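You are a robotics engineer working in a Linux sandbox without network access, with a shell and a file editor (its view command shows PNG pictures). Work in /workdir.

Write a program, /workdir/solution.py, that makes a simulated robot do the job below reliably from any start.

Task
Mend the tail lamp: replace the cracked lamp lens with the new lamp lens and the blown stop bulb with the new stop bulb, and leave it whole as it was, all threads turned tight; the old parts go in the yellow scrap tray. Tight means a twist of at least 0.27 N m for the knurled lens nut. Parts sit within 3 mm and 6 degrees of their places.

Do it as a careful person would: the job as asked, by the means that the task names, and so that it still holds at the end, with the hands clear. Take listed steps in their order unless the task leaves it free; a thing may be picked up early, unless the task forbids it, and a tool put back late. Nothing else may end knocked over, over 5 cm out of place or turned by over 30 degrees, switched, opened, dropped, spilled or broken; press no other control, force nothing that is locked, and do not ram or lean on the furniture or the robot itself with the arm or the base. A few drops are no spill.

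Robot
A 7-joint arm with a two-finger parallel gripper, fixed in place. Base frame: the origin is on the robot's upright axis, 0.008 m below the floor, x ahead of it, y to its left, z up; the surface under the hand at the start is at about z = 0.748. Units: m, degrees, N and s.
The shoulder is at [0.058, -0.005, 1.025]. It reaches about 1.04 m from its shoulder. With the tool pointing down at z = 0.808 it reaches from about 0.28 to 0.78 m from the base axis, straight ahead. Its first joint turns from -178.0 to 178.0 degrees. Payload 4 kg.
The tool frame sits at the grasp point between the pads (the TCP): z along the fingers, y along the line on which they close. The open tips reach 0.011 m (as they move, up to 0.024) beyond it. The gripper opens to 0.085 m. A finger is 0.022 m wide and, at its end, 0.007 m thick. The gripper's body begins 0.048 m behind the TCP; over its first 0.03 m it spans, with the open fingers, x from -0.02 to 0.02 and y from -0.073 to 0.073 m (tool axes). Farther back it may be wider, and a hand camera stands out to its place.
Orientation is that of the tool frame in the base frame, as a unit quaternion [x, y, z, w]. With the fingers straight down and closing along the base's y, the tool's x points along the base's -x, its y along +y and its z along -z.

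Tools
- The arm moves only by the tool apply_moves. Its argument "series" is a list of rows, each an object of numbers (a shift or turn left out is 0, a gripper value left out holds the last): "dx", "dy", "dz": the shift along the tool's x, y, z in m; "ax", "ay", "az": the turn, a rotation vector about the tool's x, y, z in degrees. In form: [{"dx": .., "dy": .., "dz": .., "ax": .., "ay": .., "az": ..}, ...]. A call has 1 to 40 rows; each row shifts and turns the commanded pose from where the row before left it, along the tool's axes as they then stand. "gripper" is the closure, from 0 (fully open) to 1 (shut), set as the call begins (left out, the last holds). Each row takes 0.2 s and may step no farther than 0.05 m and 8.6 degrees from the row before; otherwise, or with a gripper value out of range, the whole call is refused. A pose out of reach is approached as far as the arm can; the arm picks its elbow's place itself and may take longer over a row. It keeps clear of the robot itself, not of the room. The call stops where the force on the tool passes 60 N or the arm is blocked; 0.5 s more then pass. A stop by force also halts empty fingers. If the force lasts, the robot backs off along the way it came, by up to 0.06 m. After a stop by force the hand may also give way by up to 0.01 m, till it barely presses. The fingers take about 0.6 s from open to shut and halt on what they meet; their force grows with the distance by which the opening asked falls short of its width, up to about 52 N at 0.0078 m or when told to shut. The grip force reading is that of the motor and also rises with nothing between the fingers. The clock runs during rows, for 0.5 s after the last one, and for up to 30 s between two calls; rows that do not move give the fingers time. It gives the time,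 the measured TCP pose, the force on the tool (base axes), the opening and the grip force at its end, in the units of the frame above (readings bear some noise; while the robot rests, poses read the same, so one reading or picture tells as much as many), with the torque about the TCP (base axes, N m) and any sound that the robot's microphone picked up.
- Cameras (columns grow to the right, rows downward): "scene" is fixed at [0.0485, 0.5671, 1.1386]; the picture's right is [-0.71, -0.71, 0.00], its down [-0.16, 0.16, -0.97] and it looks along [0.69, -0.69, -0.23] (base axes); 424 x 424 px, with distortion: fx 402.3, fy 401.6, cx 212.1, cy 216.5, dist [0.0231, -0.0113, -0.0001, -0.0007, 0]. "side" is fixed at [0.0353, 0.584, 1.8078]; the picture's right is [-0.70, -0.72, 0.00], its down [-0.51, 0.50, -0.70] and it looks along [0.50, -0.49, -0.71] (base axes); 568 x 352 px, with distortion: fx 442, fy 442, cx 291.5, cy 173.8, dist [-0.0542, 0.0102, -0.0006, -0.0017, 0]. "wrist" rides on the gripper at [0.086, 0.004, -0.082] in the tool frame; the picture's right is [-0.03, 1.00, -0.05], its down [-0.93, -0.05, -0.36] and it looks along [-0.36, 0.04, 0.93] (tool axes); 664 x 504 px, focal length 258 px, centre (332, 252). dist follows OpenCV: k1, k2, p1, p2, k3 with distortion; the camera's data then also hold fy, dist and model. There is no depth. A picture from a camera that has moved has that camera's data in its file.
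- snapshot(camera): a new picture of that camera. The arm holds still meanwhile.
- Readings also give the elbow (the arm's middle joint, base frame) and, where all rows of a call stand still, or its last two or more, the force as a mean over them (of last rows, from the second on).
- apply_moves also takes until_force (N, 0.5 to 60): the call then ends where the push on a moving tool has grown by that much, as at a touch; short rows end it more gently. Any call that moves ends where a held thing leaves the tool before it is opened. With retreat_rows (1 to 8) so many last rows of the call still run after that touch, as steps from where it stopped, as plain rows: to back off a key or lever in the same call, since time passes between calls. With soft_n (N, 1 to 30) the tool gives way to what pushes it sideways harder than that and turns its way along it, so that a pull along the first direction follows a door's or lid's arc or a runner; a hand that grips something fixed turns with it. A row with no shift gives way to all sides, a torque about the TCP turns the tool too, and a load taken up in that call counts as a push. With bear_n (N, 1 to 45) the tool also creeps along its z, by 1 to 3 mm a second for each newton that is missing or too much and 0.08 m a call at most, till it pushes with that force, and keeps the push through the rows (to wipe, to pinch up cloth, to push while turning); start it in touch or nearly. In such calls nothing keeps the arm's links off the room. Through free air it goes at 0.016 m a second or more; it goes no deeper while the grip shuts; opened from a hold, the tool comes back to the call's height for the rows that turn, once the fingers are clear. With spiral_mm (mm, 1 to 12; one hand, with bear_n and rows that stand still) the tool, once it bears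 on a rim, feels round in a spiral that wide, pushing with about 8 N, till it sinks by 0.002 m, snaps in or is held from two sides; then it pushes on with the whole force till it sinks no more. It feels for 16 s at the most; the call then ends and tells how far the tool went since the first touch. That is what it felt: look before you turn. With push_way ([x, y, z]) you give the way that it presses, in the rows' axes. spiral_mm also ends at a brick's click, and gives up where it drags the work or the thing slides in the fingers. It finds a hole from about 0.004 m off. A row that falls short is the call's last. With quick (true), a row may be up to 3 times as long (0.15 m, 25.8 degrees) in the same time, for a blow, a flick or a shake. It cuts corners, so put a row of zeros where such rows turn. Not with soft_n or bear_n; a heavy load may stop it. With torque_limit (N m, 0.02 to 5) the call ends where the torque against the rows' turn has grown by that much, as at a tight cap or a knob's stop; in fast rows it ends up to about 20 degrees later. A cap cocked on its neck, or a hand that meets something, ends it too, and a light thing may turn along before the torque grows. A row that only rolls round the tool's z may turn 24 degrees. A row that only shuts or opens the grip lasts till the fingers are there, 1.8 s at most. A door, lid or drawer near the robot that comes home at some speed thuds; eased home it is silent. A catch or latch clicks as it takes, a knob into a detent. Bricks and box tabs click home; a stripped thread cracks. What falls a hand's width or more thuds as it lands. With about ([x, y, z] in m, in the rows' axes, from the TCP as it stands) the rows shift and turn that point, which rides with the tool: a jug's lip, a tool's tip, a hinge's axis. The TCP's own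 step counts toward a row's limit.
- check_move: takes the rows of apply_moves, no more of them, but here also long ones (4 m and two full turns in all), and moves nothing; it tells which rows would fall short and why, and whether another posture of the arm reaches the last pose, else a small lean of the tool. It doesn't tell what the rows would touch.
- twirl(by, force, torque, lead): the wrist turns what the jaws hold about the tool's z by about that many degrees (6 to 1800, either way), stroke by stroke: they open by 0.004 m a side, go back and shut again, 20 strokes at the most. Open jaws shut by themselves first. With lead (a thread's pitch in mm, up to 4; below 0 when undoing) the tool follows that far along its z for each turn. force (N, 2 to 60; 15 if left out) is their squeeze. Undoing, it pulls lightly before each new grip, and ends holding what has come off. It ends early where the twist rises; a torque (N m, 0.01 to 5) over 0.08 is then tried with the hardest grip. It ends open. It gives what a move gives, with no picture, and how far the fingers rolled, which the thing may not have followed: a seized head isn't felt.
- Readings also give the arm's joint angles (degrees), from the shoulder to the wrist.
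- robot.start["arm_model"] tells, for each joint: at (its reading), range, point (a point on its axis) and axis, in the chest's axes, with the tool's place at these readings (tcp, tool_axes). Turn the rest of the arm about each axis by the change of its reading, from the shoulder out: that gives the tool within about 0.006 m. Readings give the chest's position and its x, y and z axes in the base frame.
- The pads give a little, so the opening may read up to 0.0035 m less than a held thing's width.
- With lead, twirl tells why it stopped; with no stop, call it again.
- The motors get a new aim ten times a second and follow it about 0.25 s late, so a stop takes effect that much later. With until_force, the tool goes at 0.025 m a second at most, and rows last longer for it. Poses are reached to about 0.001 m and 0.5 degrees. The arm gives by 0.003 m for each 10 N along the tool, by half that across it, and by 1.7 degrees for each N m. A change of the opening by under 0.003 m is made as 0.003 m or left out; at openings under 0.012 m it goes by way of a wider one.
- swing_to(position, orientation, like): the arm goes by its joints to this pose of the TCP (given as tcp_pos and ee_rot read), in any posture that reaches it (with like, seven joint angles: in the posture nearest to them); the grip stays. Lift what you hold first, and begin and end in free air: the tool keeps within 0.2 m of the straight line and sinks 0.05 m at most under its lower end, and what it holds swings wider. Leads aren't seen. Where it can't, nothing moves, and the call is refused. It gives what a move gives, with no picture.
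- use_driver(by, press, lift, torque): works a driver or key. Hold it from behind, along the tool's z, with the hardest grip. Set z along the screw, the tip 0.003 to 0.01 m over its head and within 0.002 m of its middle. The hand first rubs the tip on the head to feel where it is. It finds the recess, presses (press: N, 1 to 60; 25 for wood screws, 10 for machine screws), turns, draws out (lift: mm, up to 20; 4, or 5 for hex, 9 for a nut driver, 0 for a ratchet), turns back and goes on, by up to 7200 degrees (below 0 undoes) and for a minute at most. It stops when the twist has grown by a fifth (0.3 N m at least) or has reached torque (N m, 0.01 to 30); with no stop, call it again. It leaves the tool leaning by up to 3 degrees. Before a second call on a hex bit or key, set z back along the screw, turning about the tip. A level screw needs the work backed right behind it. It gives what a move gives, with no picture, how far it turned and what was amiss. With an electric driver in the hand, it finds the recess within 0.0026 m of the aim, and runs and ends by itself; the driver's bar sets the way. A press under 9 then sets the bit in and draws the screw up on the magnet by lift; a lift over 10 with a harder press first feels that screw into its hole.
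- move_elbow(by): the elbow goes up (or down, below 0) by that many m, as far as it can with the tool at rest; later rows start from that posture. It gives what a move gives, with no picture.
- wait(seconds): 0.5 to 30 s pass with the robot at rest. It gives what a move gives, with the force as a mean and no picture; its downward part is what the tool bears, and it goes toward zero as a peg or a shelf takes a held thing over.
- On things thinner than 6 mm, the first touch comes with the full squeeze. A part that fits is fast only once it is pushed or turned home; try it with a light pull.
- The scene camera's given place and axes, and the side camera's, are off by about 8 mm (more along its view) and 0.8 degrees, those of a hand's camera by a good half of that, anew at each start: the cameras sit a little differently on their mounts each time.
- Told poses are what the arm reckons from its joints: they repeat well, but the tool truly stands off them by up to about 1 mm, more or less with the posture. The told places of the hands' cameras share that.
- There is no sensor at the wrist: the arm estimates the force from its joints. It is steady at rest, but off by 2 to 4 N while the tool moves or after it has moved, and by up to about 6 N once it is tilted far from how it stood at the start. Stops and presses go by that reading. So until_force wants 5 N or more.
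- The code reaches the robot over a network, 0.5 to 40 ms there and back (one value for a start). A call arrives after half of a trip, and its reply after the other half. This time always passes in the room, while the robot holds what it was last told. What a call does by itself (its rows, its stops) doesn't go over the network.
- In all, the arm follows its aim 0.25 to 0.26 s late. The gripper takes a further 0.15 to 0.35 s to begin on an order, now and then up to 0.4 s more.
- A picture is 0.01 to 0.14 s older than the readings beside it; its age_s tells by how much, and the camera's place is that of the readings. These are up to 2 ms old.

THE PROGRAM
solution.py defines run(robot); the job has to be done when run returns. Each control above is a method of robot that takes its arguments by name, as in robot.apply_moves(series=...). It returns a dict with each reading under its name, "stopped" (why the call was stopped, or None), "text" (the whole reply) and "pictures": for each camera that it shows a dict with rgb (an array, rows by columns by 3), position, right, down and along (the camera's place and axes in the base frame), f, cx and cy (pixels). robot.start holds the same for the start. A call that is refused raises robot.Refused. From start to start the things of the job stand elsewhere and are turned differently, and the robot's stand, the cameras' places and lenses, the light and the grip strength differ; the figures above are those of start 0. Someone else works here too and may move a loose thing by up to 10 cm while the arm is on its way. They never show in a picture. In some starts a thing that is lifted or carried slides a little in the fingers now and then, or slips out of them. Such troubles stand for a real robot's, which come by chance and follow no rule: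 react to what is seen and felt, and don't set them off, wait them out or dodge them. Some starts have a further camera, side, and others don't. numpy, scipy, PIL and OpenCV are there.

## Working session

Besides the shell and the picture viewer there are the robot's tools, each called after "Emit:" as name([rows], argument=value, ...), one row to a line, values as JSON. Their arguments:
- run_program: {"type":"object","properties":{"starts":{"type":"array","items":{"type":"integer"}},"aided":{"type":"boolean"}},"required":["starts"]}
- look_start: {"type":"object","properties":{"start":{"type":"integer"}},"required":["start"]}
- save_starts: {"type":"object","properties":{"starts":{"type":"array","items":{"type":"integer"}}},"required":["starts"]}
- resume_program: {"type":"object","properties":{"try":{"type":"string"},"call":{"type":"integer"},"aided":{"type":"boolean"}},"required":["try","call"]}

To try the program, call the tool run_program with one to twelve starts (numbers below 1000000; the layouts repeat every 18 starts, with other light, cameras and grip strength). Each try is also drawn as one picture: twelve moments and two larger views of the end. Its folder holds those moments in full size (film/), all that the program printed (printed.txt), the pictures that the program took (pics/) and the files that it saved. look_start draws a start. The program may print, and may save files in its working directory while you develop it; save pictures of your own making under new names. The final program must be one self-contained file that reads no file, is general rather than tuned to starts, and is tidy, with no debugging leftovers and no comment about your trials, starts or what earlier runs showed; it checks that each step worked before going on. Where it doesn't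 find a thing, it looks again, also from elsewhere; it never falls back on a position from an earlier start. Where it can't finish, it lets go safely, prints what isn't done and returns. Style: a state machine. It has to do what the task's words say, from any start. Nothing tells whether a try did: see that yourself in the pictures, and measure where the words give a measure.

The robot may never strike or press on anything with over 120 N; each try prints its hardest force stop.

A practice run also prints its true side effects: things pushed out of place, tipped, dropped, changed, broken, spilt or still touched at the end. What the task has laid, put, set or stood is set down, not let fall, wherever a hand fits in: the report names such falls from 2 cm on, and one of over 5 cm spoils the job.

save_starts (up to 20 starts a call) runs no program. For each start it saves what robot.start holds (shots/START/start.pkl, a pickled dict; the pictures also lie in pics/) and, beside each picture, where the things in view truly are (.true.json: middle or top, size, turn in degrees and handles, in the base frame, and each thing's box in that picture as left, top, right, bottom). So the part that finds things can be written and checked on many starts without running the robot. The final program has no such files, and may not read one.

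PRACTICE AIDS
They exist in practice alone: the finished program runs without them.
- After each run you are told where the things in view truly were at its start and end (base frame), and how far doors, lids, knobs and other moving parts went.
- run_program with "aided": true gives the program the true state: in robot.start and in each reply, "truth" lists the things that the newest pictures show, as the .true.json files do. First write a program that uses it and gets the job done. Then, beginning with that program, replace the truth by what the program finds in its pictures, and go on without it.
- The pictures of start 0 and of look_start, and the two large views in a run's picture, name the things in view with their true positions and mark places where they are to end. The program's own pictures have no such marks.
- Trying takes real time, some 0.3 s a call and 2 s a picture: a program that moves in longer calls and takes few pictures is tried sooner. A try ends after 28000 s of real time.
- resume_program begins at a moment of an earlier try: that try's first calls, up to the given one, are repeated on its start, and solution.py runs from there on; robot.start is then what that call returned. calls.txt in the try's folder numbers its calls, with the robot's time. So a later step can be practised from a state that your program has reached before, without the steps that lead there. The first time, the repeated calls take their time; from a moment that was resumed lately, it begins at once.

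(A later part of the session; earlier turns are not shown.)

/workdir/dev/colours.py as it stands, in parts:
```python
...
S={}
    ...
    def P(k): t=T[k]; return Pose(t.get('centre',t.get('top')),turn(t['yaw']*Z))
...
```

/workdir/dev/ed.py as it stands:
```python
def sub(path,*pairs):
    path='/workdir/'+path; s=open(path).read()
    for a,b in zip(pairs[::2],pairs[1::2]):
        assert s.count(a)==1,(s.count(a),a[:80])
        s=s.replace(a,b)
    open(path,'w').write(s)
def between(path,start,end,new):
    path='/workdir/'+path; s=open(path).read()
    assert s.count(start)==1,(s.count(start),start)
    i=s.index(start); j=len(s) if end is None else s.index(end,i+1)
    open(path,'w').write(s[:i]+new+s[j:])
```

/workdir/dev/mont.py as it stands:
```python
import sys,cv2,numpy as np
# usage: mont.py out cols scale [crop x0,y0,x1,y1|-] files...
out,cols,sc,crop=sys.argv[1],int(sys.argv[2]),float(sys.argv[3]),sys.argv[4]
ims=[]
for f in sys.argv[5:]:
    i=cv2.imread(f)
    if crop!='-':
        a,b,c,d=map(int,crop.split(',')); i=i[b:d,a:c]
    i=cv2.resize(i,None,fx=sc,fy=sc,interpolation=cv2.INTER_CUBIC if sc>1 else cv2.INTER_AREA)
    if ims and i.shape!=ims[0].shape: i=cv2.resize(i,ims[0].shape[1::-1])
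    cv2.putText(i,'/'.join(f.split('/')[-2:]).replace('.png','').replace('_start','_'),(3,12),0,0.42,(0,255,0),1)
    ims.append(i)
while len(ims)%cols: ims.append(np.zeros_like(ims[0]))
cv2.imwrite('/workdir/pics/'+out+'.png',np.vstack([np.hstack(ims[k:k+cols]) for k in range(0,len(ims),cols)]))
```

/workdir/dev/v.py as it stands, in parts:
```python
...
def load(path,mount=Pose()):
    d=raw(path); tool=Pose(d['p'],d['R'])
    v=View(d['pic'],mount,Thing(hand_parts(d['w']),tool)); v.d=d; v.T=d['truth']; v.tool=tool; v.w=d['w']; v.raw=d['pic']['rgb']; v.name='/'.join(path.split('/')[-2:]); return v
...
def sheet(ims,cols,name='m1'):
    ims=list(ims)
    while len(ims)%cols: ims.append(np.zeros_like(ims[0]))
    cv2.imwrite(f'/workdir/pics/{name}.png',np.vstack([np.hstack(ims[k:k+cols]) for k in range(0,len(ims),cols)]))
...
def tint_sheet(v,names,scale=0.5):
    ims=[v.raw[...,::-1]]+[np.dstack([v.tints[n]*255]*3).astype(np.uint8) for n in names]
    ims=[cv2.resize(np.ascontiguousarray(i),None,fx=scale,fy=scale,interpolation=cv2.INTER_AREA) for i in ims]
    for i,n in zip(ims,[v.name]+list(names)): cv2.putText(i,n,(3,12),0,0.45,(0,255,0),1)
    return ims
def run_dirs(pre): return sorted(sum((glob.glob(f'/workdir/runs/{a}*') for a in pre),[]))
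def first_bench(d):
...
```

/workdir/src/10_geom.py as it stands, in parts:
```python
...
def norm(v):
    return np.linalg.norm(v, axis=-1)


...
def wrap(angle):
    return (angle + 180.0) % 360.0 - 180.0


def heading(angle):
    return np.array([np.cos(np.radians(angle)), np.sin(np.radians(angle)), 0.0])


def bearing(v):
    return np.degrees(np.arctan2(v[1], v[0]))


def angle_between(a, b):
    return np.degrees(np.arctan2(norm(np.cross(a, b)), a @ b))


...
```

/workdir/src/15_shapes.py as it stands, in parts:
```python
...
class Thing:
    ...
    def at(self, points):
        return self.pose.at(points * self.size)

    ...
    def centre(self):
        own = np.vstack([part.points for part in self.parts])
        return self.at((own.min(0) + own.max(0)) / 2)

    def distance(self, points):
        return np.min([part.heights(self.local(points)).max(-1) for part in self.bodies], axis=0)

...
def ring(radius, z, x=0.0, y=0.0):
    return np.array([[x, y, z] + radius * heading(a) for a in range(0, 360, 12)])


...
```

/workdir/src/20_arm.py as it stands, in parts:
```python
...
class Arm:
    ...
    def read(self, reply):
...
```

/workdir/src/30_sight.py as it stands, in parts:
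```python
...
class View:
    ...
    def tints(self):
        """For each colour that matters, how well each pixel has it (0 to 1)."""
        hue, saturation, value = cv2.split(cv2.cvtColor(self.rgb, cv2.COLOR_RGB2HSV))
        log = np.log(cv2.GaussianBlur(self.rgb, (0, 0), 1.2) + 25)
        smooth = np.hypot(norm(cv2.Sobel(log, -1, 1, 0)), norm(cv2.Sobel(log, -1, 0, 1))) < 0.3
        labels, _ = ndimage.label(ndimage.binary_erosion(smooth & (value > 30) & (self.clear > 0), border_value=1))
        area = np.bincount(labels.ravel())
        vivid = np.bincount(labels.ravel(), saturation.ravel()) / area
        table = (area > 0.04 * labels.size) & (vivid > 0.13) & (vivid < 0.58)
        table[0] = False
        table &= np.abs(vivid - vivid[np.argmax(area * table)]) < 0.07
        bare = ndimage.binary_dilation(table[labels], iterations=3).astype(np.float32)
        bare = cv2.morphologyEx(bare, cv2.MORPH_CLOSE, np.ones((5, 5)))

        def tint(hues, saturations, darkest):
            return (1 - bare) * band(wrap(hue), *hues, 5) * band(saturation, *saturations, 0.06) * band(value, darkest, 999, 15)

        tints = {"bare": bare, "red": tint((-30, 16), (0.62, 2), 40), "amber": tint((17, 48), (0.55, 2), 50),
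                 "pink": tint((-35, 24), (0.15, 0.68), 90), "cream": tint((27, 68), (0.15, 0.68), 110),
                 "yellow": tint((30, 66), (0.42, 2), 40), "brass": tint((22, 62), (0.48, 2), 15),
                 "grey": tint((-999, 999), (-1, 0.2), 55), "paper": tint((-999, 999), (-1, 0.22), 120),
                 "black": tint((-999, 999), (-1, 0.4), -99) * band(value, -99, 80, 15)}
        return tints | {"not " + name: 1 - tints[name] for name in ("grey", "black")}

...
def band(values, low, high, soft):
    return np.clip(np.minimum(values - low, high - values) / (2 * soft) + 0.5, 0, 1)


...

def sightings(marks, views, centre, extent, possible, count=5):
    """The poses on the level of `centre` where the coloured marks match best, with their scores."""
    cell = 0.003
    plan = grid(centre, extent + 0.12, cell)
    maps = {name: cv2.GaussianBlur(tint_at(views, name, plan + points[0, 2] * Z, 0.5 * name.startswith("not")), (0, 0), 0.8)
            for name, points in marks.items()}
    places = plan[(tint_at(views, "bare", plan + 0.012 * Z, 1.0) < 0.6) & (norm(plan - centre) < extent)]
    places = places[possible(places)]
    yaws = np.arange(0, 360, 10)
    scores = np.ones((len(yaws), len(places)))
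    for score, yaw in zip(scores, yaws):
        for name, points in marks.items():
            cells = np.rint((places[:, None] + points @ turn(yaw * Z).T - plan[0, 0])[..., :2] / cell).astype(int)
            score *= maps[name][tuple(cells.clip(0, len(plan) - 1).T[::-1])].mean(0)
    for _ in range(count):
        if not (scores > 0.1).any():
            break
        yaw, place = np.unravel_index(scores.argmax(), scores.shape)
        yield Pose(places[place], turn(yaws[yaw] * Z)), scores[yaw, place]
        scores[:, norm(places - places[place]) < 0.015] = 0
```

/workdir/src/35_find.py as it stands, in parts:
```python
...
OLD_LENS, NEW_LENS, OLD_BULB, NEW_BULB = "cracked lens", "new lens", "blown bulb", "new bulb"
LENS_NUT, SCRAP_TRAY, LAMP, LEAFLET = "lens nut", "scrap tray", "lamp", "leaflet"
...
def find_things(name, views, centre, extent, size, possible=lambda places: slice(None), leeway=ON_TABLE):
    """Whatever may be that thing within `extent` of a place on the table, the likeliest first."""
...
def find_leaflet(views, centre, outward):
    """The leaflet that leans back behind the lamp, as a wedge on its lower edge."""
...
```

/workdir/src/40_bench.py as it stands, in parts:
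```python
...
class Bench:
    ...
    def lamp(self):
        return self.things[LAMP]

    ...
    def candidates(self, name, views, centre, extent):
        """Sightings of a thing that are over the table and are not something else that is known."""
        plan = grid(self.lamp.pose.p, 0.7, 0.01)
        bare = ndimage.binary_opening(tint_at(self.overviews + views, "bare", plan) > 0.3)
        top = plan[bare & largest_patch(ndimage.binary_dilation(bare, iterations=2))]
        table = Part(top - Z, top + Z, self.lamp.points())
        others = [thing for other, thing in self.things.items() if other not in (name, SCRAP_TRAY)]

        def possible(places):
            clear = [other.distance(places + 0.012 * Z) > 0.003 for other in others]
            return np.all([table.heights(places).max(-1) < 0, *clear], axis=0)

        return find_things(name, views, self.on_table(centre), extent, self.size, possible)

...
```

```bash
cd /workdir && cat dev/probe.py dev/build.sh dev/ed.py dev/v.py dev/sh.sh dev/rep.py; ls; ls runs 2>/dev/null | tail -5
```

```text
# ---- dev probe
import pickle,sys,time,traceback
np.set_printoptions(precision=4, suppress=True, linewidth=220)
_L=open('log.txt','w'); _S=dict(t=0,T={},n=0,calls=0,fresh=set())
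def _log(*a): print(f"{_S['t']:6.1f} #{_S['calls']}",*a,file=_L,flush=True)
def _who(): return '<'.join(f.name for f in traceback.extract_stack()[::-1][2:9] if f.name not in('send','move','_w','run','_run','go','<genexpr>','_call','_fit','_look'))[:44]
class _R:
    def __init__(s,r): s._r=r; s.start=r.start; s.Refused=r.Refused
    def __getattr__(s,k):
        def _call(**kw):
            _S['calls']+=1
            rep=getattr(s._r,k)(**kw); _S['t']=rep.get('t',_S['t']); _S['rep']=rep
            if k=='snapshot':
                _S['fresh']={t['name'] for t in rep.get('truth') or []}
                for t in rep.get('truth') or []: _S['T'][t['name']]=t
            else:
                o={a:(round(b,3) if isinstance(b,float) else b) for a,b in kw.items() if a in('gripper','until_force','bear_n','torque_limit','by')}
                _log(' ',_who(),len(kw.get('series',[])),o or '',(np.array(rep['tcp_pos'])*1000).round(1),'F',rep['force'],'Tz',rep['ft_torque'][2],'w',rep['grip_width'],rep['grasp_force'],'q',[round(rep['joint angles'][j]) for j in (2,5,6)],rep['stopped'] or '',*[l for l in rep['text'].splitlines() if l.startswith('heard')])
            return rep
        return _call
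_NAMES={OLD_LENS:'cracked lamp lens',NEW_LENS:'new lamp lens',OLD_BULB:'blown stop bulb',NEW_BULB:'new stop bulb',LENS_NUT:'knurled lens nut',SCRAP_TRAY:'yellow scrap tray'}
def _err(name,thing,frame=None):
    t=_S['T'].get(_NAMES.get(name))
    if not t or 'centre' not in t or _NAMES[name] not in _S['fresh']: return f'sup {getattr(thing,"support",-1):.2f}'
    e=(thing.centre()-t['centre'])*1000
    return f"err {(e if frame is None else e@frame).round(1)} tilt {angle_between(thing.pose.z,Z):.1f}/{t['tilt']} sup {getattr(thing,'support',-1):.2f} sc {getattr(thing,'score',-1):.2f}"
_look0=Bench.look
def _look(s):
    v=_look0(s); n=_S['n']=_S['n']+1; pic=dict(_S['rep']['pictures']['wrist']); rgb=pic.pop('rgb')
    pk=lambda t:(t.pose.p,t.pose.R,t.size)
    pickle.dump(dict(pic=pic,p=s.arm.pose.p,R=s.arm.pose.R,w=s.arm.opening,truth=dict(_S['T']),fresh=_S['fresh'],mount=(s.mount.p,s.mount.R),who=_who(),held=_S['job'].held,load=s.load and pk(s.load),things={k:pk(t) for k,t in s.things.items()},table=s.table,size=s.size),open(f'x_{n:03d}.pkl','wb'))
    cv2.imwrite(f'x_{n:03d}.png',rgb[...,::-1]); _log('LOOK',n,_who(),(s.arm.pose.local(v.told.at([0,.03,.12]))*1000).round(1)); return v
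Bench.look=_look
_fit0=fit
def _fit(thing,views,*a,**k):
    r=_fit0(thing,views,*a,**k); w=_who()
    if not w.startswith('find_things'): _log('FIT',w,'moved',((r[0].centre()-thing.centre())*1000).round(1),turn_vector(r[0].pose.R@thing.pose.R.T).round(1),f'sup {r[0].support:.2f}')
    return r
fit=_fit
def _wrap(cls,name,after):
    f=getattr(cls,name)
    def _w(s,*a,**k):
        r=f(s,*a,**k); after(s,r,*a); return r
    _w.__name__=name; setattr(cls,name,_w)
_wrap(Bench,'candidates',lambda s,r,name,*a:_log('CAND',name,[_err(name,t) for t in r[:3]]))
def _ml(s,r,*a):
    t=_S['T'].get('knurled lens nut')
    _log('LAMP',t and ((s.lamp.at(Z*(LENS_TOP+NUT_HEIGHT/2))-t['centre'])*1000).round(1),round(s.size,3),round(s.table,4),(s.mount.p*1000).round(1),turn_vector(s.mount.R).round(2))
_wrap(Bench,'measure_lamp',_ml)
_ch=Handler.check_hold
def _w(s,*a,**k):
    b=_err(s.held,s.bench.carried(),s.arm.pose.R); r=_ch(s,*a,**k); _log('HOLD',s.held,'before',b,'after',_err(s.held,s.bench.carried(),s.arm.pose.R),(s.bench.load.pose.p*1000).round(1)); return r
Handler.check_hold=_w
_wrap(Handler,'best_grasp',lambda s,g,name,*a:_log('GRASP',name,f'cost {s.grasp_cost(name,g):.1f} demerit {g.demerit:.1f} lean {norm(s.arm.lean_needed(g.tool)):.1f} bench {s.bench.cost(g.tool,g.opening,[name]):.1f}',g.opening,s.arm.posture(g.tool).round()))
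def _state(name):
    f=getattr(Job,name)
    def _w(s,*a,**k):
        if not a and sys._getframe(1).f_code.co_name=='run': _log('STATE',name,f'cpu {time.process_time():.0f}')
        try: return f(s,*a,**k)
        except Exception as e:
            _log('EXC',name,repr(e)); raise
    _w.__name__=name; setattr(Job,name,_w)
for _n,_f in list(vars(Job).items()):
    if callable(_f) and _n not in('run','__init__'): _state(_n)
def run(robot):
    for t in robot.start.get('truth') or []: _S['T'][t['name']]=t
    _S['job']=Job(_R(robot)); _S['job'].run(); _log('END')
#!/bin/sh
# build.sh [dev]: solution.py from src, with the probe if asked
cd /workdir; cat src/*.py > solution.py; [ "$1" = dev ] && cat dev/probe.py >> solution.py; python -c "import ast;ast.parse(open('solution.py').read())"; wc -l solution.py
def sub(path,*pairs):
    path='/workdir/'+path; s=open(path).read()
    for a,b in zip(pairs[::2],pairs[1::2]):
        assert s.count(a)==1,(s.count(a),a[:80])
        s=s.replace(a,b)
    open(path,'w').write(s)
def between(path,start,end,new):
    path='/workdir/'+path; s=open(path).read()
    assert s.count(start)==1,(s.count(start),start)
    i=s.index(start); j=len(s) if end is None else s.index(end,i+1)
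    open(path,'w').write(s[:i]+new+s[j:])
import glob,pickle,sys,time,os
exec(''.join(open(f).read() for f in sorted(glob.glob('/workdir/src/*.py'))))
np.set_printoptions(precision=4, suppress=True, linewidth=200)
STARTS=sorted(int(d.split('/')[-1]) for d in glob.glob('/workdir/data/*'))
def raw(path):
    d=pickle.load(open(path+'.pkl','rb')); d['pic']['rgb']=cv2.imread(path+'.png')[...,::-1]; return d
def load(path,mount=Pose()):
    d=raw(path); tool=Pose(d['p'],d['R'])
    v=View(d['pic'],mount,Thing(hand_parts(d['w']),tool)); v.d=d; v.T=d['truth']; v.tool=tool; v.w=d['w']; v.raw=d['pic']['rgb']; v.name='/'.join(path.split('/')[-2:]); return v
def overlay(v,things,zoom=3,half=None,centre=None,others=()):
    pts=[v.project(t.at(v.outline(t,others)[0])) for t in things]
    allp=np.vstack(pts) if sum(map(len,pts)) else np.array([[332,252.]])
    c=(allp.min(0)+allp.max(0))/2 if centre is None else np.array(centre,float)
    if half is None: half=(allp.max(0)-allp.min(0)).max()/2+8
    size=zoom if zoom>20 else int(2*half*zoom); k=size/(2*half)
    M=np.array([[k,0,-k*(c[0]-half)],[0,k,-k*(c[1]-half)]])
    im=cv2.warpAffine(np.ascontiguousarray(v.raw[...,::-1]),M,(size,size),flags=cv2.INTER_CUBIC)
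    for p,col in zip(pts,itertools.cycle([(0,255,0),(255,255,0),(255,0,255)])):
        for q in p@M[:,:2].T+M[:,2]: cv2.circle(im,(int(q[0]*16),int(q[1]*16)),10,col,-1,cv2.LINE_AA,4)
    cv2.putText(im,v.name,(3,12),0,0.45,(255,255,255),1)
    return im
def sheet(ims,cols,name='m1'):
    ims=list(ims)
    while len(ims)%cols: ims.append(np.zeros_like(ims[0]))
    cv2.imwrite(f'/workdir/pics/{name}.png',np.vstack([np.hstack(ims[k:k+cols]) for k in range(0,len(ims),cols)]))
def true_lamp(T):
    t=T['cracked lamp lens']; return Pose([*t['centre'][:2],T['new lamp lens']['foot_top_z'][0]],turn(t['yaw']*Z)), t['size'][0]/0.127
def rect(v,origin,ax,ay,w,h,ppm=8,grid=5):
    "picture rectified to a plane, mm grid"
    u,t=np.meshgrid(np.arange(-w*ppm//2,w*ppm//2)/ppm/1000,-np.arange(-h*ppm//2,h*ppm//2)/ppm/1000)
    px=v.project(origin+u[...,None]*ax+t[...,None]*ay).astype(np.float32)
    im=cv2.remap(np.ascontiguousarray(v.raw[...,::-1]),px,None,cv2.INTER_CUBIC)
    for a in range(-(w//2//grid)*grid,w//2+1,grid):
        for b in range(-(h//2//grid)*grid,h//2+1,grid):
            cv2.circle(im,(w*ppm//2+a*ppm,h*ppm//2-b*ppm),2 if a%(2*grid)==0 and b%(2*grid)==0 else 1,(0,255,0) if a and b else (255,255,0),-1)
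    return im
def old(path,mount=Pose()):
    d=pickle.load(open('/workdir/runs/'+path.replace('/','_start0/x_')+'.pkl','rb')); R=d['R']; R=R.as_matrix() if hasattr(R,'as_matrix') else R
    tool=Pose(d['tcp'],R); v=View(d,mount,Thing(hand_parts(d['w']),tool)); v.T=d['truth']; v.tool=tool; v.w=d['w']; v.raw=d['rgb']; v.name=path; return v
def cal(n):
    p,R,s,mp,mR=pickle.load(open('/workdir/dev/cal.pkl','rb'))[n]; return Pose(p,R),s,Pose(mp,mR)
def run_view(run,n):
    "a look of a probed run, as the program saw it"
    path=f'/workdir/runs/{run}/x_{n:03d}'; d=raw(path); tool=Pose(d['p'],d['R'])
    held=d['held'] and Thing(KINDS[d['held']].parts,tool*Pose(*d['load'][:2]),d['load'][2])
    v=View(d['pic'],Pose(*d['mount']),Thing(hand_parts(d['w']),tool),held); v.d=d; v.T=d['truth']; v.tool=tool; v.w=d['w']; v.raw=d['pic']['rgb']; v.name=f"{run.replace('_start','_')}/{n}"; v.held=held; v.table=d['table']; v.size=d['size']
    v.things={k:Pose(*t[:2]) for k,t in d['things'].items()}
    return v
def tint_sheet(v,names,scale=0.5):
    ims=[v.raw[...,::-1]]+[np.dstack([v.tints[n]*255]*3).astype(np.uint8) for n in names]
    ims=[cv2.resize(np.ascontiguousarray(i),None,fx=scale,fy=scale,interpolation=cv2.INTER_AREA) for i in ims]
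    for i,n in zip(ims,[v.name]+list(names)): cv2.putText(i,n,(3,12),0,0.45,(0,255,0),1)
    return ims
def run_dirs(pre): return sorted(sum((glob.glob(f'/workdir/runs/{a}*') for a in pre),[]))
def first_bench(d):
    "the bench of a probed run, just after the lamp was measured"
    fs=sorted(glob.glob(d+'/x_*.pkl')); qs=[pickle.load(open(f,'rb')) for f in fs]
    q=next(q for q in qs if 'lamp' in q['things']); m=Pose(*q['mount'])
    b=Bench.__new__(Bench); l=q['things']['lamp']; b.things={LAMP:Thing(SHUT_LAMP,Pose(*l[:2]),l[2])}; b.table=q['table']; b.size=q['size']; b.mount=m
    b.overviews=[load(f[:-4],m) for f,q in zip(fs[:4],qs) if q['who'].startswith('survey')]
    b.T={}
    for q in qs[::-1]: b.T.update(q['truth'])
    b.ahead=bearing(b.lamp.pose.p-[0.058,0,0]); return b
show () 
{ 
    awk -v a=$2 -v b=$3 '{n=substr($2,2)+0} n>=a&&n<=b' runs/$1/log.txt | sed 's/<[a-z_<>]*//; s/  */ /g' | cut -c1-${4:-200}
}
import sys,glob,re
# rep.py run [pattern]: the notable lines of each try of a run
pat=sys.argv[2] if len(sys.argv)>2 else 'EXC|LAMP|END'
for d in sorted(glob.glob(f'/workdir/runs/{sys.argv[1]}*'),key=lambda d:int(re.findall(r'\d+',d)[-1])):
    try: L=open(d+'/log.txt').read().splitlines()
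    except Exception: continue
    print('##',d.split('/')[-1])
    for l in L:
        if re.search(pat,l): print(re.sub(r'\s+',' ',l)[:int(sys.argv[3]) if len(sys.argv)>3 else 190])
data
dev
dump.py
pics
runs
shots
solution.py
src
start0
020_start51
020_start52
020_start53
020_start54
020_start55
```

```bash
cd /workdir; ls runs/020_start48 | head -50; ls runs/020_start48/film
```

```text
calls.txt
film
film.png
log.txt
pics
printed.txt
solution.py
x_001.pkl
x_001.png
x_002.pkl
x_002.png
x_003.pkl
x_003.png
x_004.pkl
x_004.png
x_005.pkl
x_005.png
x_006.pkl
x_006.png
x_007.pkl
x_007.png
x_008.pkl
x_008.png
x_009.pkl
x_009.png
x_010.pkl
x_010.png
x_011.pkl
x_011.png
x_012.pkl
x_012.png
x_013.pkl
x_013.png
x_014.pkl
x_014.png
00_0s.png
01_20s.png
02_33s.png
03_55s.png
04_67s.png
05_87s.png
06_100s.png
07_121s.png
08_135s.png
09_159s.png
10_179s.png
11_209s.png
```

View /workdir/start0/pics/000_side.png

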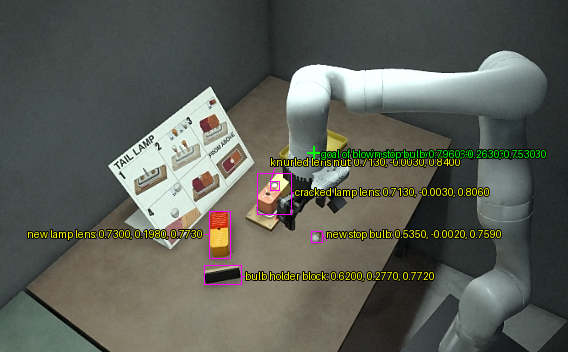

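```bash
cd /workdir && ls runs/019_start39/x_*.png | tail -4; ls runs/020_start48/x_*.png | tail -4; python dev/mont.py m1 3 0.62 - runs/020_start48/x_002.png $(ls runs/020_start48/x_*.png | tail -3 | head -2) $(ls runs/019_start39/x_*.png | tail -3); cat runs/020_start48/printed.txt
```

```text
runs/019_start39/x_031.png
runs/019_start39/x_032.png
runs/019_start39/x_033.png
runs/019_start39/x_034.png
runs/020_start48/x_011.png
runs/020_start48/x_012.png
runs/020_start48/x_013.png
runs/020_start48/x_014.png
lift_old_lens: it slipped out of the fingers
```

View /workdir/pics/m1.png

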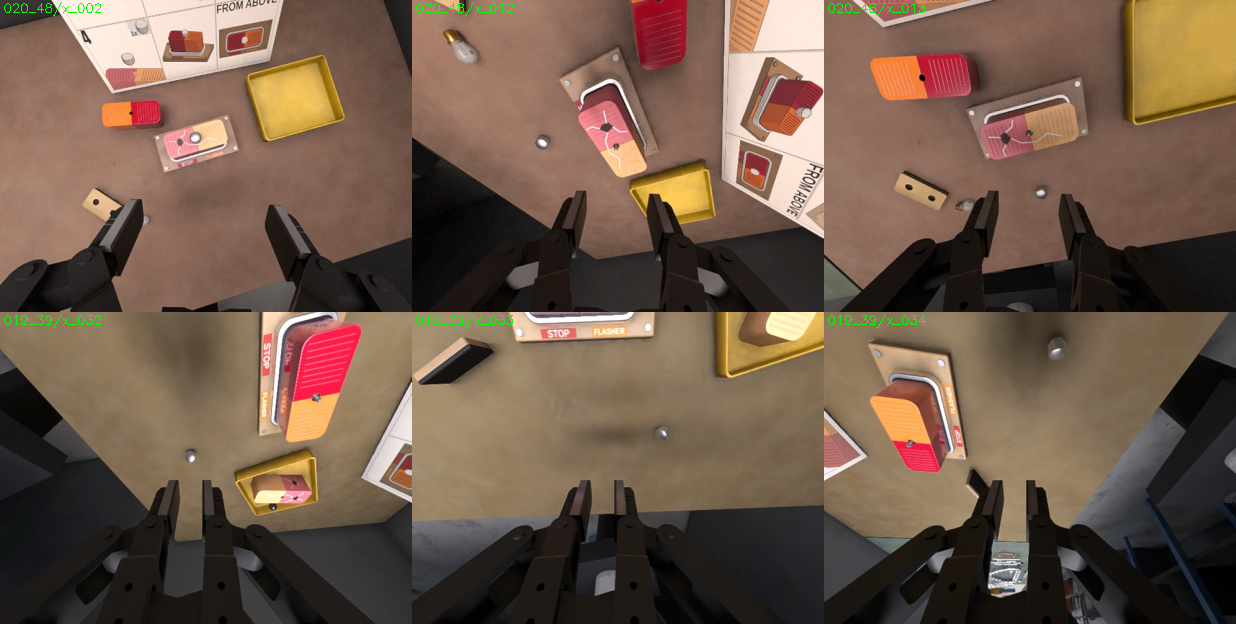

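```bash
cd /workdir && ls shots | wc -l && ls shots | sort -n | tr '\n' ' ' && python - <<'E'
import glob,json,collections,pickle
c=collections.defaultdict(collections.Counter)
for d in glob.glob('shots/*'):
    T={}
    for f in glob.glob(d+'/pics/*.true.json'):
        j=json.load(open(f)); j=j if isinstance(j,list) else j.get('things',j)
        for t in j: T[t['name']]=t
    for k,t in T.items(): c[k][round(t.get('tilt',-1)/10)*10]+=1
for k,v in c.items(): print(k,dict(v))
c=collections.defaultdict(collections.Counter)
for d in glob.glob('runs/01[5-9]*')+glob.glob('runs/020*'):
    try: q=pickle.load(open(d+'/x_003.pkl','rb'))
    except Exception: continue
    for k,t in q['truth'].items(): c[k][round(t.get('tilt',-1)/10)*10]+=1
for k,v in c.items(): print(k,dict(v))
E
sed -n 1,60p dev/colours.py
```

```text
38
0 1 2 3 4 5 6 7 8 9 10 11 12 13 14 15 16 17 18 19 20 21 22 23 24 25 26 27 28 29 30 31 32 33 34 35 36 37 new lamp lens {0: 38}
new stop bulb {80: 38}
knurled lens nut {0: 38}
cracked lamp lens {0: 38}
yellow scrap tray {0: 38}
bulb holder block {90: 3, 180: 5, 0: 14}
new lamp lens {0: 20}
new stop bulb {80: 20}
knurled lens nut {0: 20}
cracked lamp lens {0: 20}
yellow scrap tray {0: 20}
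bulb holder block {0: 14, 90: 3, 180: 3}
leaflet {0: 10}
exec(open('/workdir/dev/v.py').read())
S={}
def sets():
    for n in STARTS:
        lamp,s,m=cal(n); yield n,[load(f'/workdir/data/{n}/x_{c}',m) for c in ('o0','o1','o2')]
    for d in sorted(sum((glob.glob(f'/workdir/runs/{a}*') for a in sys.argv[1:]),[])):
        if not os.path.exists(d+'/x_010.pkl'): continue
        m=Pose(*raw(d+'/x_010')['mount']); yield int(d.split('start')[1]),[load(f'{d}/x_00{k}',m) for k in (1,2,3)]
for n,vs in sets():
    T=vs[2].T
    def P(k): t=T[k]; return Pose(t.get('centre',t.get('top')),turn(t['yaw']*Z))
    half=patch((0.016, 0.035, 0.054), (-0.015, 0, 0.015), 0.025)
    try: pts={'pink':P('cracked lamp lens').at(half*[-1,1,1]),'cream':P('cracked lamp lens').at(half),'red':P('new lamp lens').at(half*[-1,1,1]),'amber':P('new lamp lens').at(half),
     'yellow':P('yellow scrap tray').at(ring(0.04,0)),'globe':P('new stop bulb').at(ring(0.003,0)),'table':P('cracked lamp lens').at(ring(0.03,-0.058,0.05,-0.13)),'paper':P('cracked lamp lens').at(ring(0.05,-0.058,0.03,0.26))}
    except KeyError as e: print(n,e); continue
    for k,p in pts.items():
        c=np.vstack([sample(v.rgb,v.project(p))[v.sees(p)>0.5] for v in vs])
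        if not len(c): continue
        h=cv2.cvtColor(c[None].astype(np.float32),cv2.COLOR_RGB2HSV)[0]; h[:,0]=wrap(h[:,0])
        S.setdefault(k,[]).append([*np.median(h,0),n])
for k,a in S.items():
    a=np.array(a); print(k,len(a),' | '.join(f"{np.sort(a[:,j])[[0,1,len(a)//2,-2,-1]].round(r)} {a[a[:,j].argmin(),3]:.0f},{a[a[:,j].argmax(),3]:.0f}" for j,r in ((0,0),(1,2),(2,0))))
```

Emit:
save_starts(starts=[1000,1001,1002,1003,1004,1005,1006,1007,1008,1009,1010,1011,1012,1013,1014,1015,1016,1017,1018,1019])

```text
shots/1000: start.pkl, pics/000_scene.true.json, pics/000_wrist.true.json, pics/000_side.true.json
shots/1001: start.pkl, pics/000_scene.true.json, pics/000_wrist.true.json, pics/000_side.true.json
shots/1002: start.pkl, pics/000_scene.true.json, pics/000_wrist.true.json, pics/000_side.true.json
shots/1003: start.pkl, pics/000_scene.true.json, pics/000_wrist.true.json, pics/000_side.true.json
shots/1004: start.pkl, pics/000_scene.true.json, pics/000_wrist.true.json, pics/000_side.true.json
shots/1005: start.pkl, pics/000_scene.true.json, pics/000_wrist.true.json, pics/000_side.true.json
shots/1006: start.pkl, pics/000_scene.true.json, pics/000_wrist.true.json, pics/000_side.true.json
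shots/1007: start.pkl, pics/000_scene.true.json, pics/000_wrist.true.json, pics/000_side.true.json
shots/1008: start.pkl, pics/000_scene.true.json, pics/000_wrist.true.json, pics/000_side.true.json
shots/1009: start.pkl, pics/000_scene.true.json, pics/000_wrist.true.json, pics/000_side.true.json
shots/1010: start.pkl, pics/000_scene.true.json, pics/000_wrist.true.json, pics/000_side.true.json
shots/1011: start.pkl, pics/000_scene.true.json, pics/000_wrist.true.json, pics/000_side.true.json
shots/1012: start.pkl, pics/000_scene.true.json, pics/000_wrist.true.json, pics/000_side.true.json
shots/1013: start.pkl, pics/000_scene.true.json, pics/000_wrist.true.json, pics/000_side.true.json
shots/1014: start.pkl, pics/000_scene.true.json, pics/000_wrist.true.json, pics/000_side.true.json
shots/1015: start.pkl, pics/000_scene.true.json, pics/000_wrist.true.json, pics/000_side.true.json
shots/1016: start.pkl, pics/000_scene.true.json, pics/000_wrist.true.json, pics/000_side.true.json
shots/1017: start.pkl, pics/000_scene.true.json, pics/000_wrist.true.json, pics/000_side.true.json
shots/1018: start.pkl, pics/000_scene.true.json, pics/000_wrist.true.json, pics/000_side.true.json
shots/1019: start.pkl, pics/000_scene.true.json, pics/000_wrist.true.json, pics/000_side.true.json
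```

```bash
cd /workdir && python - <<'E'
exec(open('dev/ed.py').read())
between('src/30_sight.py','        tints = {"bare": bare,','        return tints |','''        tints = {"bare": bare, "red": tint((-30, 20), (0.5, 2), 40), "amber": tint((13, 52), (0.48, 2), 50),
                 "pink": tint((-40, 30), (0.1, 0.66), 80), "cream": tint((21, 72), (0.07, 0.66), 100),
                 "yellow": tint((28, 66), (0.42, 2), 40), "brass": tint((20, 64), (0.38, 2), 15),
                 "grey": tint((-999, 999), (-1, 0.22), 55), "paper": tint((-999, 999), (-1, 0.22), 120),
                 "black": tint((-999, 999), (-1, 0.4), -99) * band(value, -99, 80, 15)}
''')
sub('src/30_sight.py','count=5):','count=8):','''places[place]) < 0.015] = 0''','''places[place]) < 0.02] = 0''')
sub('src/40_bench.py','''        others = [thing for other, thing in self.things.items() if other not in (name, SCRAP_TRAY)]
''','''        others = {other: thing for other, thing in self.things.items() if other not in (name, SCRAP_TRAY)}
''','''[other.distance(places + 0.012 * Z) > 0.003 for other in others]''','''[thing.distance(places + 0.012 * Z) > (0.025 if other == LEAFLET else 0.003) for other, thing in others.items()]''')
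E
cat > dev/t6.py <<'E'
exec(open('/workdir/dev/v.py').read())
N={NEW_LENS:'new lamp lens',NEW_BULB:'new stop bulb',SCRAP_TRAY:'yellow scrap tray',LAMP:'cracked lamp lens'}
def one(d):
    b=first_bench(d); t0=time.time(); out=[d.split('/')[-1]]
    def rep(name,f):
        t=b.T[N[name]]; c=np.array(t.get('centre',t.get('top')))
        return name[-4:]+':'+','.join(f"{norm((x.centre()-c)[:2])*1000:.0f}({x.support:.2f},{x.score:.2f}"+(f",t{angle_between(x.pose.z,Z):.0f},y{wrap(bearing(x.pose.x)-t['yaw']):.0f}" if name in(NEW_LENS,LAMP) and x is f[0] else '')+")" for x in f[:2])
    raws=[load(f'{d}/x_00{k}') for k in range(1,len(b.overviews)+1)]
    out.append(rep(LAMP,find_things(LAMP,raws,np.array([.058,0,.745])+.65*heading(b.ahead),0.5,1.0,leeway=[0.01,0.01,0.01,0,0,8])))
    if l:=find_leaflet(b.overviews,b.lamp.pose.p,b.ahead): b.things[LEAFLET]=l
    else: out.append('NO LEAFLET')
    for name in (SCRAP_TRAY,NEW_LENS,NEW_BULB):
        f=b.candidates(name,b.overviews,b.lamp.pose.p,0.6); out.append(rep(name,f))
        if f: b.things[name]=f[0]
    return ' '.join(out)+f' {time.time()-t0:.0f}s'
from multiprocessing import Pool
cv2.setNumThreads(0)
with Pool(2) as p:
    for r in p.imap(one,run_dirs(sys.argv[1:])): print(r)
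E
OMP_NUM_THREADS=1 OPENBLAS_NUM_THREADS=1 python dev/t6.py 018 019 020
```

```text
018_start0 lamp:7(0.71,0.84,t0,y1),195(0.18,0.35) tray:4(0.66,1.00) lens:1(0.86,0.95,t0,y-0),50(0.41,0.41) bulb:2(0.55,0.66),270(0.26,0.11) 8s
018_start6 lamp:1(0.72,0.78,t0,y-0),264(0.16,0.64) tray:4(0.37,1.00) lens:2(0.46,0.93,t0,y2),9(0.40,0.65) bulb:5(0.33,0.45),118(0.21,0.12) 12s
019_start38 lamp:2(0.45,0.81,t0,y0),185(0.13,0.43) tray:1(0.58,1.00) lens:0(0.87,0.95,t0,y-0) bulb:1(0.46,0.79),305(0.17,0.11) 5s
019_start39 lamp:2(0.68,0.54,t0,y0),228(0.22,0.18) tray:3(0.61,1.00) lens:3(0.63,0.95,t0,y1),12(0.38,0.31) bulb:3(0.54,0.70) 7s
019_start40 lamp:261(0.13,0.77,t0,y75),213(0.11,0.87) tray:8(0.38,1.00) lens:1(0.83,0.96,t0,y0),15(0.60,0.25) bulb:2(0.47,0.81),396(0.27,0.20) 6s
019_start41 lamp:2(0.78,0.81,t0,y1),364(0.19,0.48) tray:3(0.64,1.00) lens:2(0.86,0.96,t0,y0),52(0.39,0.46) bulb:3(0.46,0.67),434(0.26,0.25) 7s
019_start42 lamp:1(0.69,0.72,t0,y-0),305(0.14,0.72) tray:1(0.58,1.00) lens:1(0.77,0.97,t0,y0),69(0.17,0.51) bulb:1(0.50,0.77),121(0.27,0.28) 8s
019_start43 lamp:6(0.50,0.49,t0,y1),190(0.12,0.42) tray:3(0.46,1.00) lens:4(0.43,0.96,t0,y-2),4(0.43,0.68) bulb:3(0.31,0.56),510(0.20,0.25) 12s
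020_start44 lamp:5(0.51,0.75,t0,y-0),248(0.18,0.18) tray:3(0.55,1.00) lens:2(0.86,0.41,t0,y0),51(0.24,0.12) bulb:1(0.47,0.69),340(0.20,0.15) 7s
020_start45 lamp:9(0.67,0.77,t0,y0),29(0.39,0.17) tray:4(0.56,1.00) lens:4(0.75,0.83,t0,y1),6(0.60,0.30) bulb:1(0.50,0.68),592(0.24,0.19) 7s
020_start46 lamp:2(0.66,0.77,t0,y0),244(0.17,0.30) tray:0(0.60,1.00) lens:1(0.78,0.95,t0,y0),37(0.20,0.28) bulb:2(0.39,0.52) 7s
020_start47 lamp:5(0.72,0.31,t0,y-0),256(0.09,0.25) tray:3(0.51,1.00) lens:1(0.87,0.95,t0,y-1) bulb:1(0.47,0.78),462(0.22,0.12) 6s
020_start48 lamp:4(0.80,0.83,t0,y-0),278(0.32,0.63) tray:6(0.64,1.00) lens:3(0.67,0.96,t0,y0),55(0.28,0.46) bulb:2(0.56,0.68) 7s
020_start49 lamp:3(0.76,0.86,t0,y-0),217(0.16,0.23) tray:4(0.58,1.00) lens:2(0.88,0.96,t0,y0),49(0.44,0.23) bulb:1(0.53,0.59),382(0.23,0.28) 7s
020_start50 lamp:4(0.66,0.79,t0,y1),273(0.09,0.21) tray:1(0.57,1.00) lens:2(0.85,0.95,t0,y-0),15(0.52,0.27) bulb:0(0.40,0.63),470(0.21,0.28) 7s
020_start51 lamp:4(0.75,0.64,t0,y0),262(0.22,0.49) tray:1(0.67,1.00) lens:1(0.86,0.95,t0,y-1),53(0.40,0.39) bulb:2(0.54,0.74),532(0.20,0.17) 7s
020_start52 lamp:3(0.66,0.87,t0,y-0),252(0.13,0.69) tray:1(0.52,1.00) lens:1(0.89,0.95,t0,y0),52(0.42,0.45) bulb:1(0.49,0.74),94(0.20,0.20) 7s
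020_start53 lamp:4(0.73,0.74,t0,y-0),278(0.11,0.66) tray:2(0.61,1.00) lens:1(0.80,0.97,t0,y0),1(0.68,0.25) bulb:1(0.51,0.84) 7s
020_start54 lamp:7(0.58,0.48,t0,y0),320(0.14,0.50) tray:1(0.48,1.00) lens:2(0.81,0.95,t0,y-0),49(0.38,0.39) bulb:2(0.48,0.64),218(0.19,0.16) 8s
020_start55 lamp:4(0.55,0.76,t0,y-1),218(0.15,0.57) tray:3(0.55,1.00) lens:1(0.84,0.95,t0,y0),30(0.46,0.29) bulb:3(0.45,0.66),364(0.22,0.22) 7s
```

```bash
cd /workdir && python - <<'E'
exec(open('dev/v.py').read())
ims=[]
for r in ('019_start40','020_start47','019_start43'):
    ims+=tint_sheet(load(f'/workdir/runs/{r}/x_002'),('pink','cream','grey'),0.48)
sheet(ims,4)
E
```

```text
(no output)
```

View /workdir/pics/m1.png

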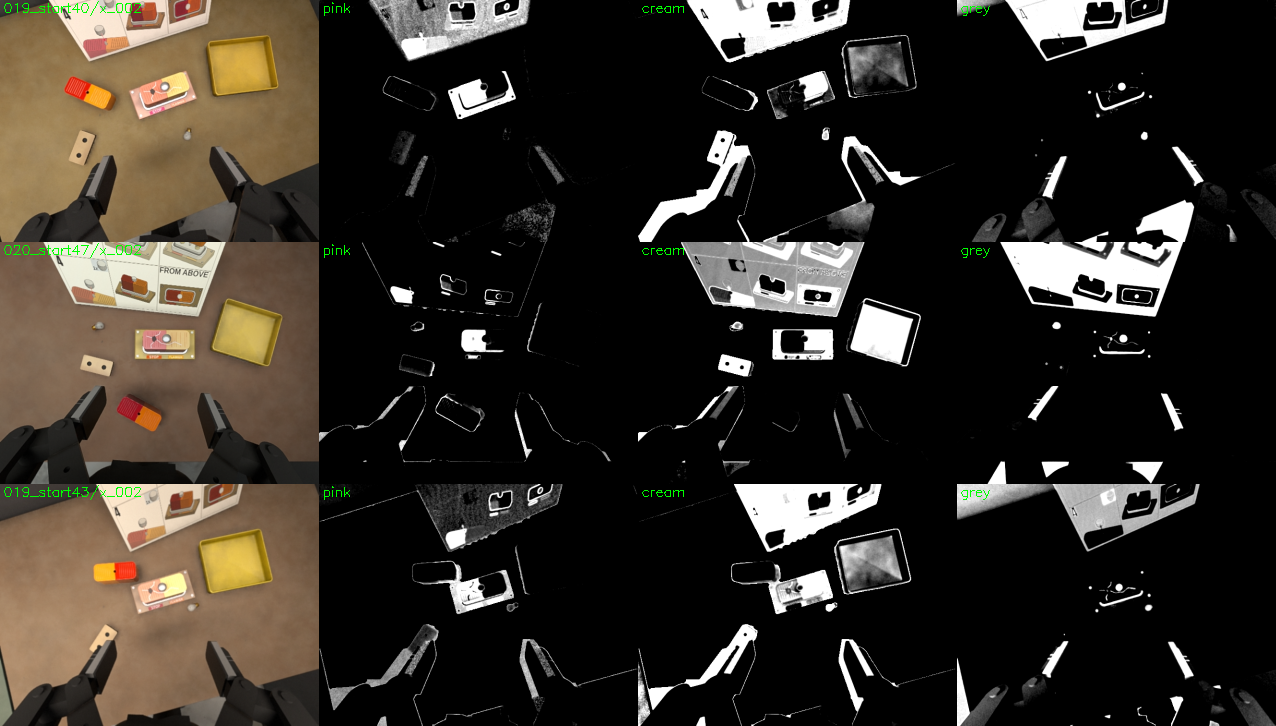

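```bash
cd /workdir && python - <<'E'
s=open('dev/colours.py').read()
s=s.replace("    T=vs[2].T\n","""    T=vs[2].T
    if os.environ.get('WB'):
        px=np.vstack([v.rgb[::3,::3].reshape(-1,3) for v in vs]); low=px.min(1); w=np.median(px[low>=np.percentile(low,97)],0); g=w.mean()/w
        S.setdefault('gain',[]).append([g[0]*100,g[2],w.mean(),n])
        for v in vs: v.rgb=(v.rgb*g).astype(np.float32)
""")
s=s.replace("'globe':","'nut':P('knurled lens nut').at(ring(0.005,0.008)),'globe':")
open('dev/colours.py','w').write(s)
E
python dev/colours.py 019 020; WB=1 python dev/colours.py 019 020
python - <<'E'
import glob,json,collections
c=collections.defaultdict(collections.Counter)
for d in glob.glob('/workdir/shots/10??'):
    T={}
    for f in glob.glob(d+'/pics/*.true.json'):
        j=json.load(open(f)); j=j if isinstance(j,list) else j.get('things',j)
        for t in j: T[t['name']]=t
    for k,t in T.items(): c[k][round(t.get('tilt',-1)/10)*10]+=1
for k,v in c.items(): print(k,dict(v))
E
```

```text
pink 37 [-21. -17.   4.  23.  23.] 39,43 | [0.21 0.25 0.4  0.51 0.52] 45,40 | [208. 212. 243. 253. 253.] 8,17
cream 37 [29. 34. 46. 60. 60.] 48,43 | [0.13 0.17 0.4  0.49 0.52] 45,1 | [211. 217. 249. 254. 254.] 8,39
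red 37 [-12. -12.  -3.  10.  11.] 15,23 | [0.51 0.61 0.83 0.94 0.94] 44,21 | [152. 184. 215. 248. 249.] 47,12
amber 37 [20. 23. 32. 41. 42.] 8,43 | [0.57 0.59 0.78 0.91 0.94] 14,21 | [206. 210. 249. 254. 254.] 47,43
yellow 37 [35. 36. 44. 51. 52.] 44,13 | [0.49 0.49 0.61 0.72 0.75] 15,1 | [184. 189. 218. 254. 254.] 5,11
nut 37 [-171. -165.   12.  109.  117.] 46,10 | [0.01 0.01 0.04 0.1  0.11] 9,54 | [181. 192. 229. 246. 247.] 8,9
globe 37 [-151.  -62.   35.  155.  172.] 15,45 | [0.02 0.02 0.08 0.17 0.18] 0,43 | [142. 143. 168. 200. 201.] 50,12
table 37 [ 8. 10. 26. 48. 54.] 15,2 | [0.17 0.22 0.33 0.43 0.45] 49,40 | [113. 121. 145. 166. 179.] 50,11
paper 30 [-9.  1. 30. 64. 90.] 15,45 | [0.05 0.05 0.19 0.48 0.53] 39,54 | [104. 108. 192. 237. 246.] 5,10
gain 37 [ 81.  82.  92. 100. 101.] 6,46 | [1.   1.01 1.09 1.32 1.37] 45,17 | [167. 172. 211. 252. 254.] 8,45
pink 37 [-58. -49.  -5.  16.  17.] 2,43 | [0.21 0.21 0.34 0.42 0.43] 45,40 | [170. 191. 222. 246. 249.] 8,45
cream 37 [ 35.  35.  59.  88. 104.] 48,2 | [0.08 0.1  0.31 0.39 0.4 ] 14,46 | [189. 203. 230. 254. 256.] 8,39
red 37 [-24. -17.  -4.  11.  11.] 8,23 | [0.47 0.56 0.82 0.93 0.93] 44,21 | [150. 157. 198. 237. 237.] 47,41
amber 37 [24. 25. 34. 44. 47.] 5,43 | [0.41 0.51 0.74 0.9  0.92] 14,21 | [172. 198. 229. 251. 253.] 8,45
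yellow 37 [40. 41. 49. 63. 64.] 44,13 | [0.29 0.39 0.54 0.65 0.68] 2,1 | [167. 172. 206. 240. 244.] 8,39
nut 37 [-162. -162. -141. -105.  -82.] 44,41 | [0.04 0.04 0.1  0.35 0.36] 47,17 | [196. 197. 243. 288. 302.] 50,17
globe 37 [-163. -162. -141.   41.  174.] 8,45 | [0.02 0.03 0.05 0.3  0.3 ] 55,6 | [134. 144. 171. 210. 218.] 5,14
table 37 [-102.  -75.   23.   48.  168.] 4,2 | [0.04 0.07 0.21 0.34 0.35] 6,40 | [109. 115. 134. 156. 168.] 50,11
paper 30 [-164. -146.   27.   49.   50.] 1,47 | [0.01 0.01 0.13 0.41 0.41] 38,54 | [ 96. 100. 182. 245. 275.] 5,10
new lamp lens {0: 20}
new stop bulb {80: 20}
knurled lens nut {0: 20}
cracked lamp lens {0: 20}
yellow scrap tray {0: 20}
bulb holder block {0: 8, 180: 2, 90: 1}
medium grille slat {0: 1}
leaflet {0: 1}
```

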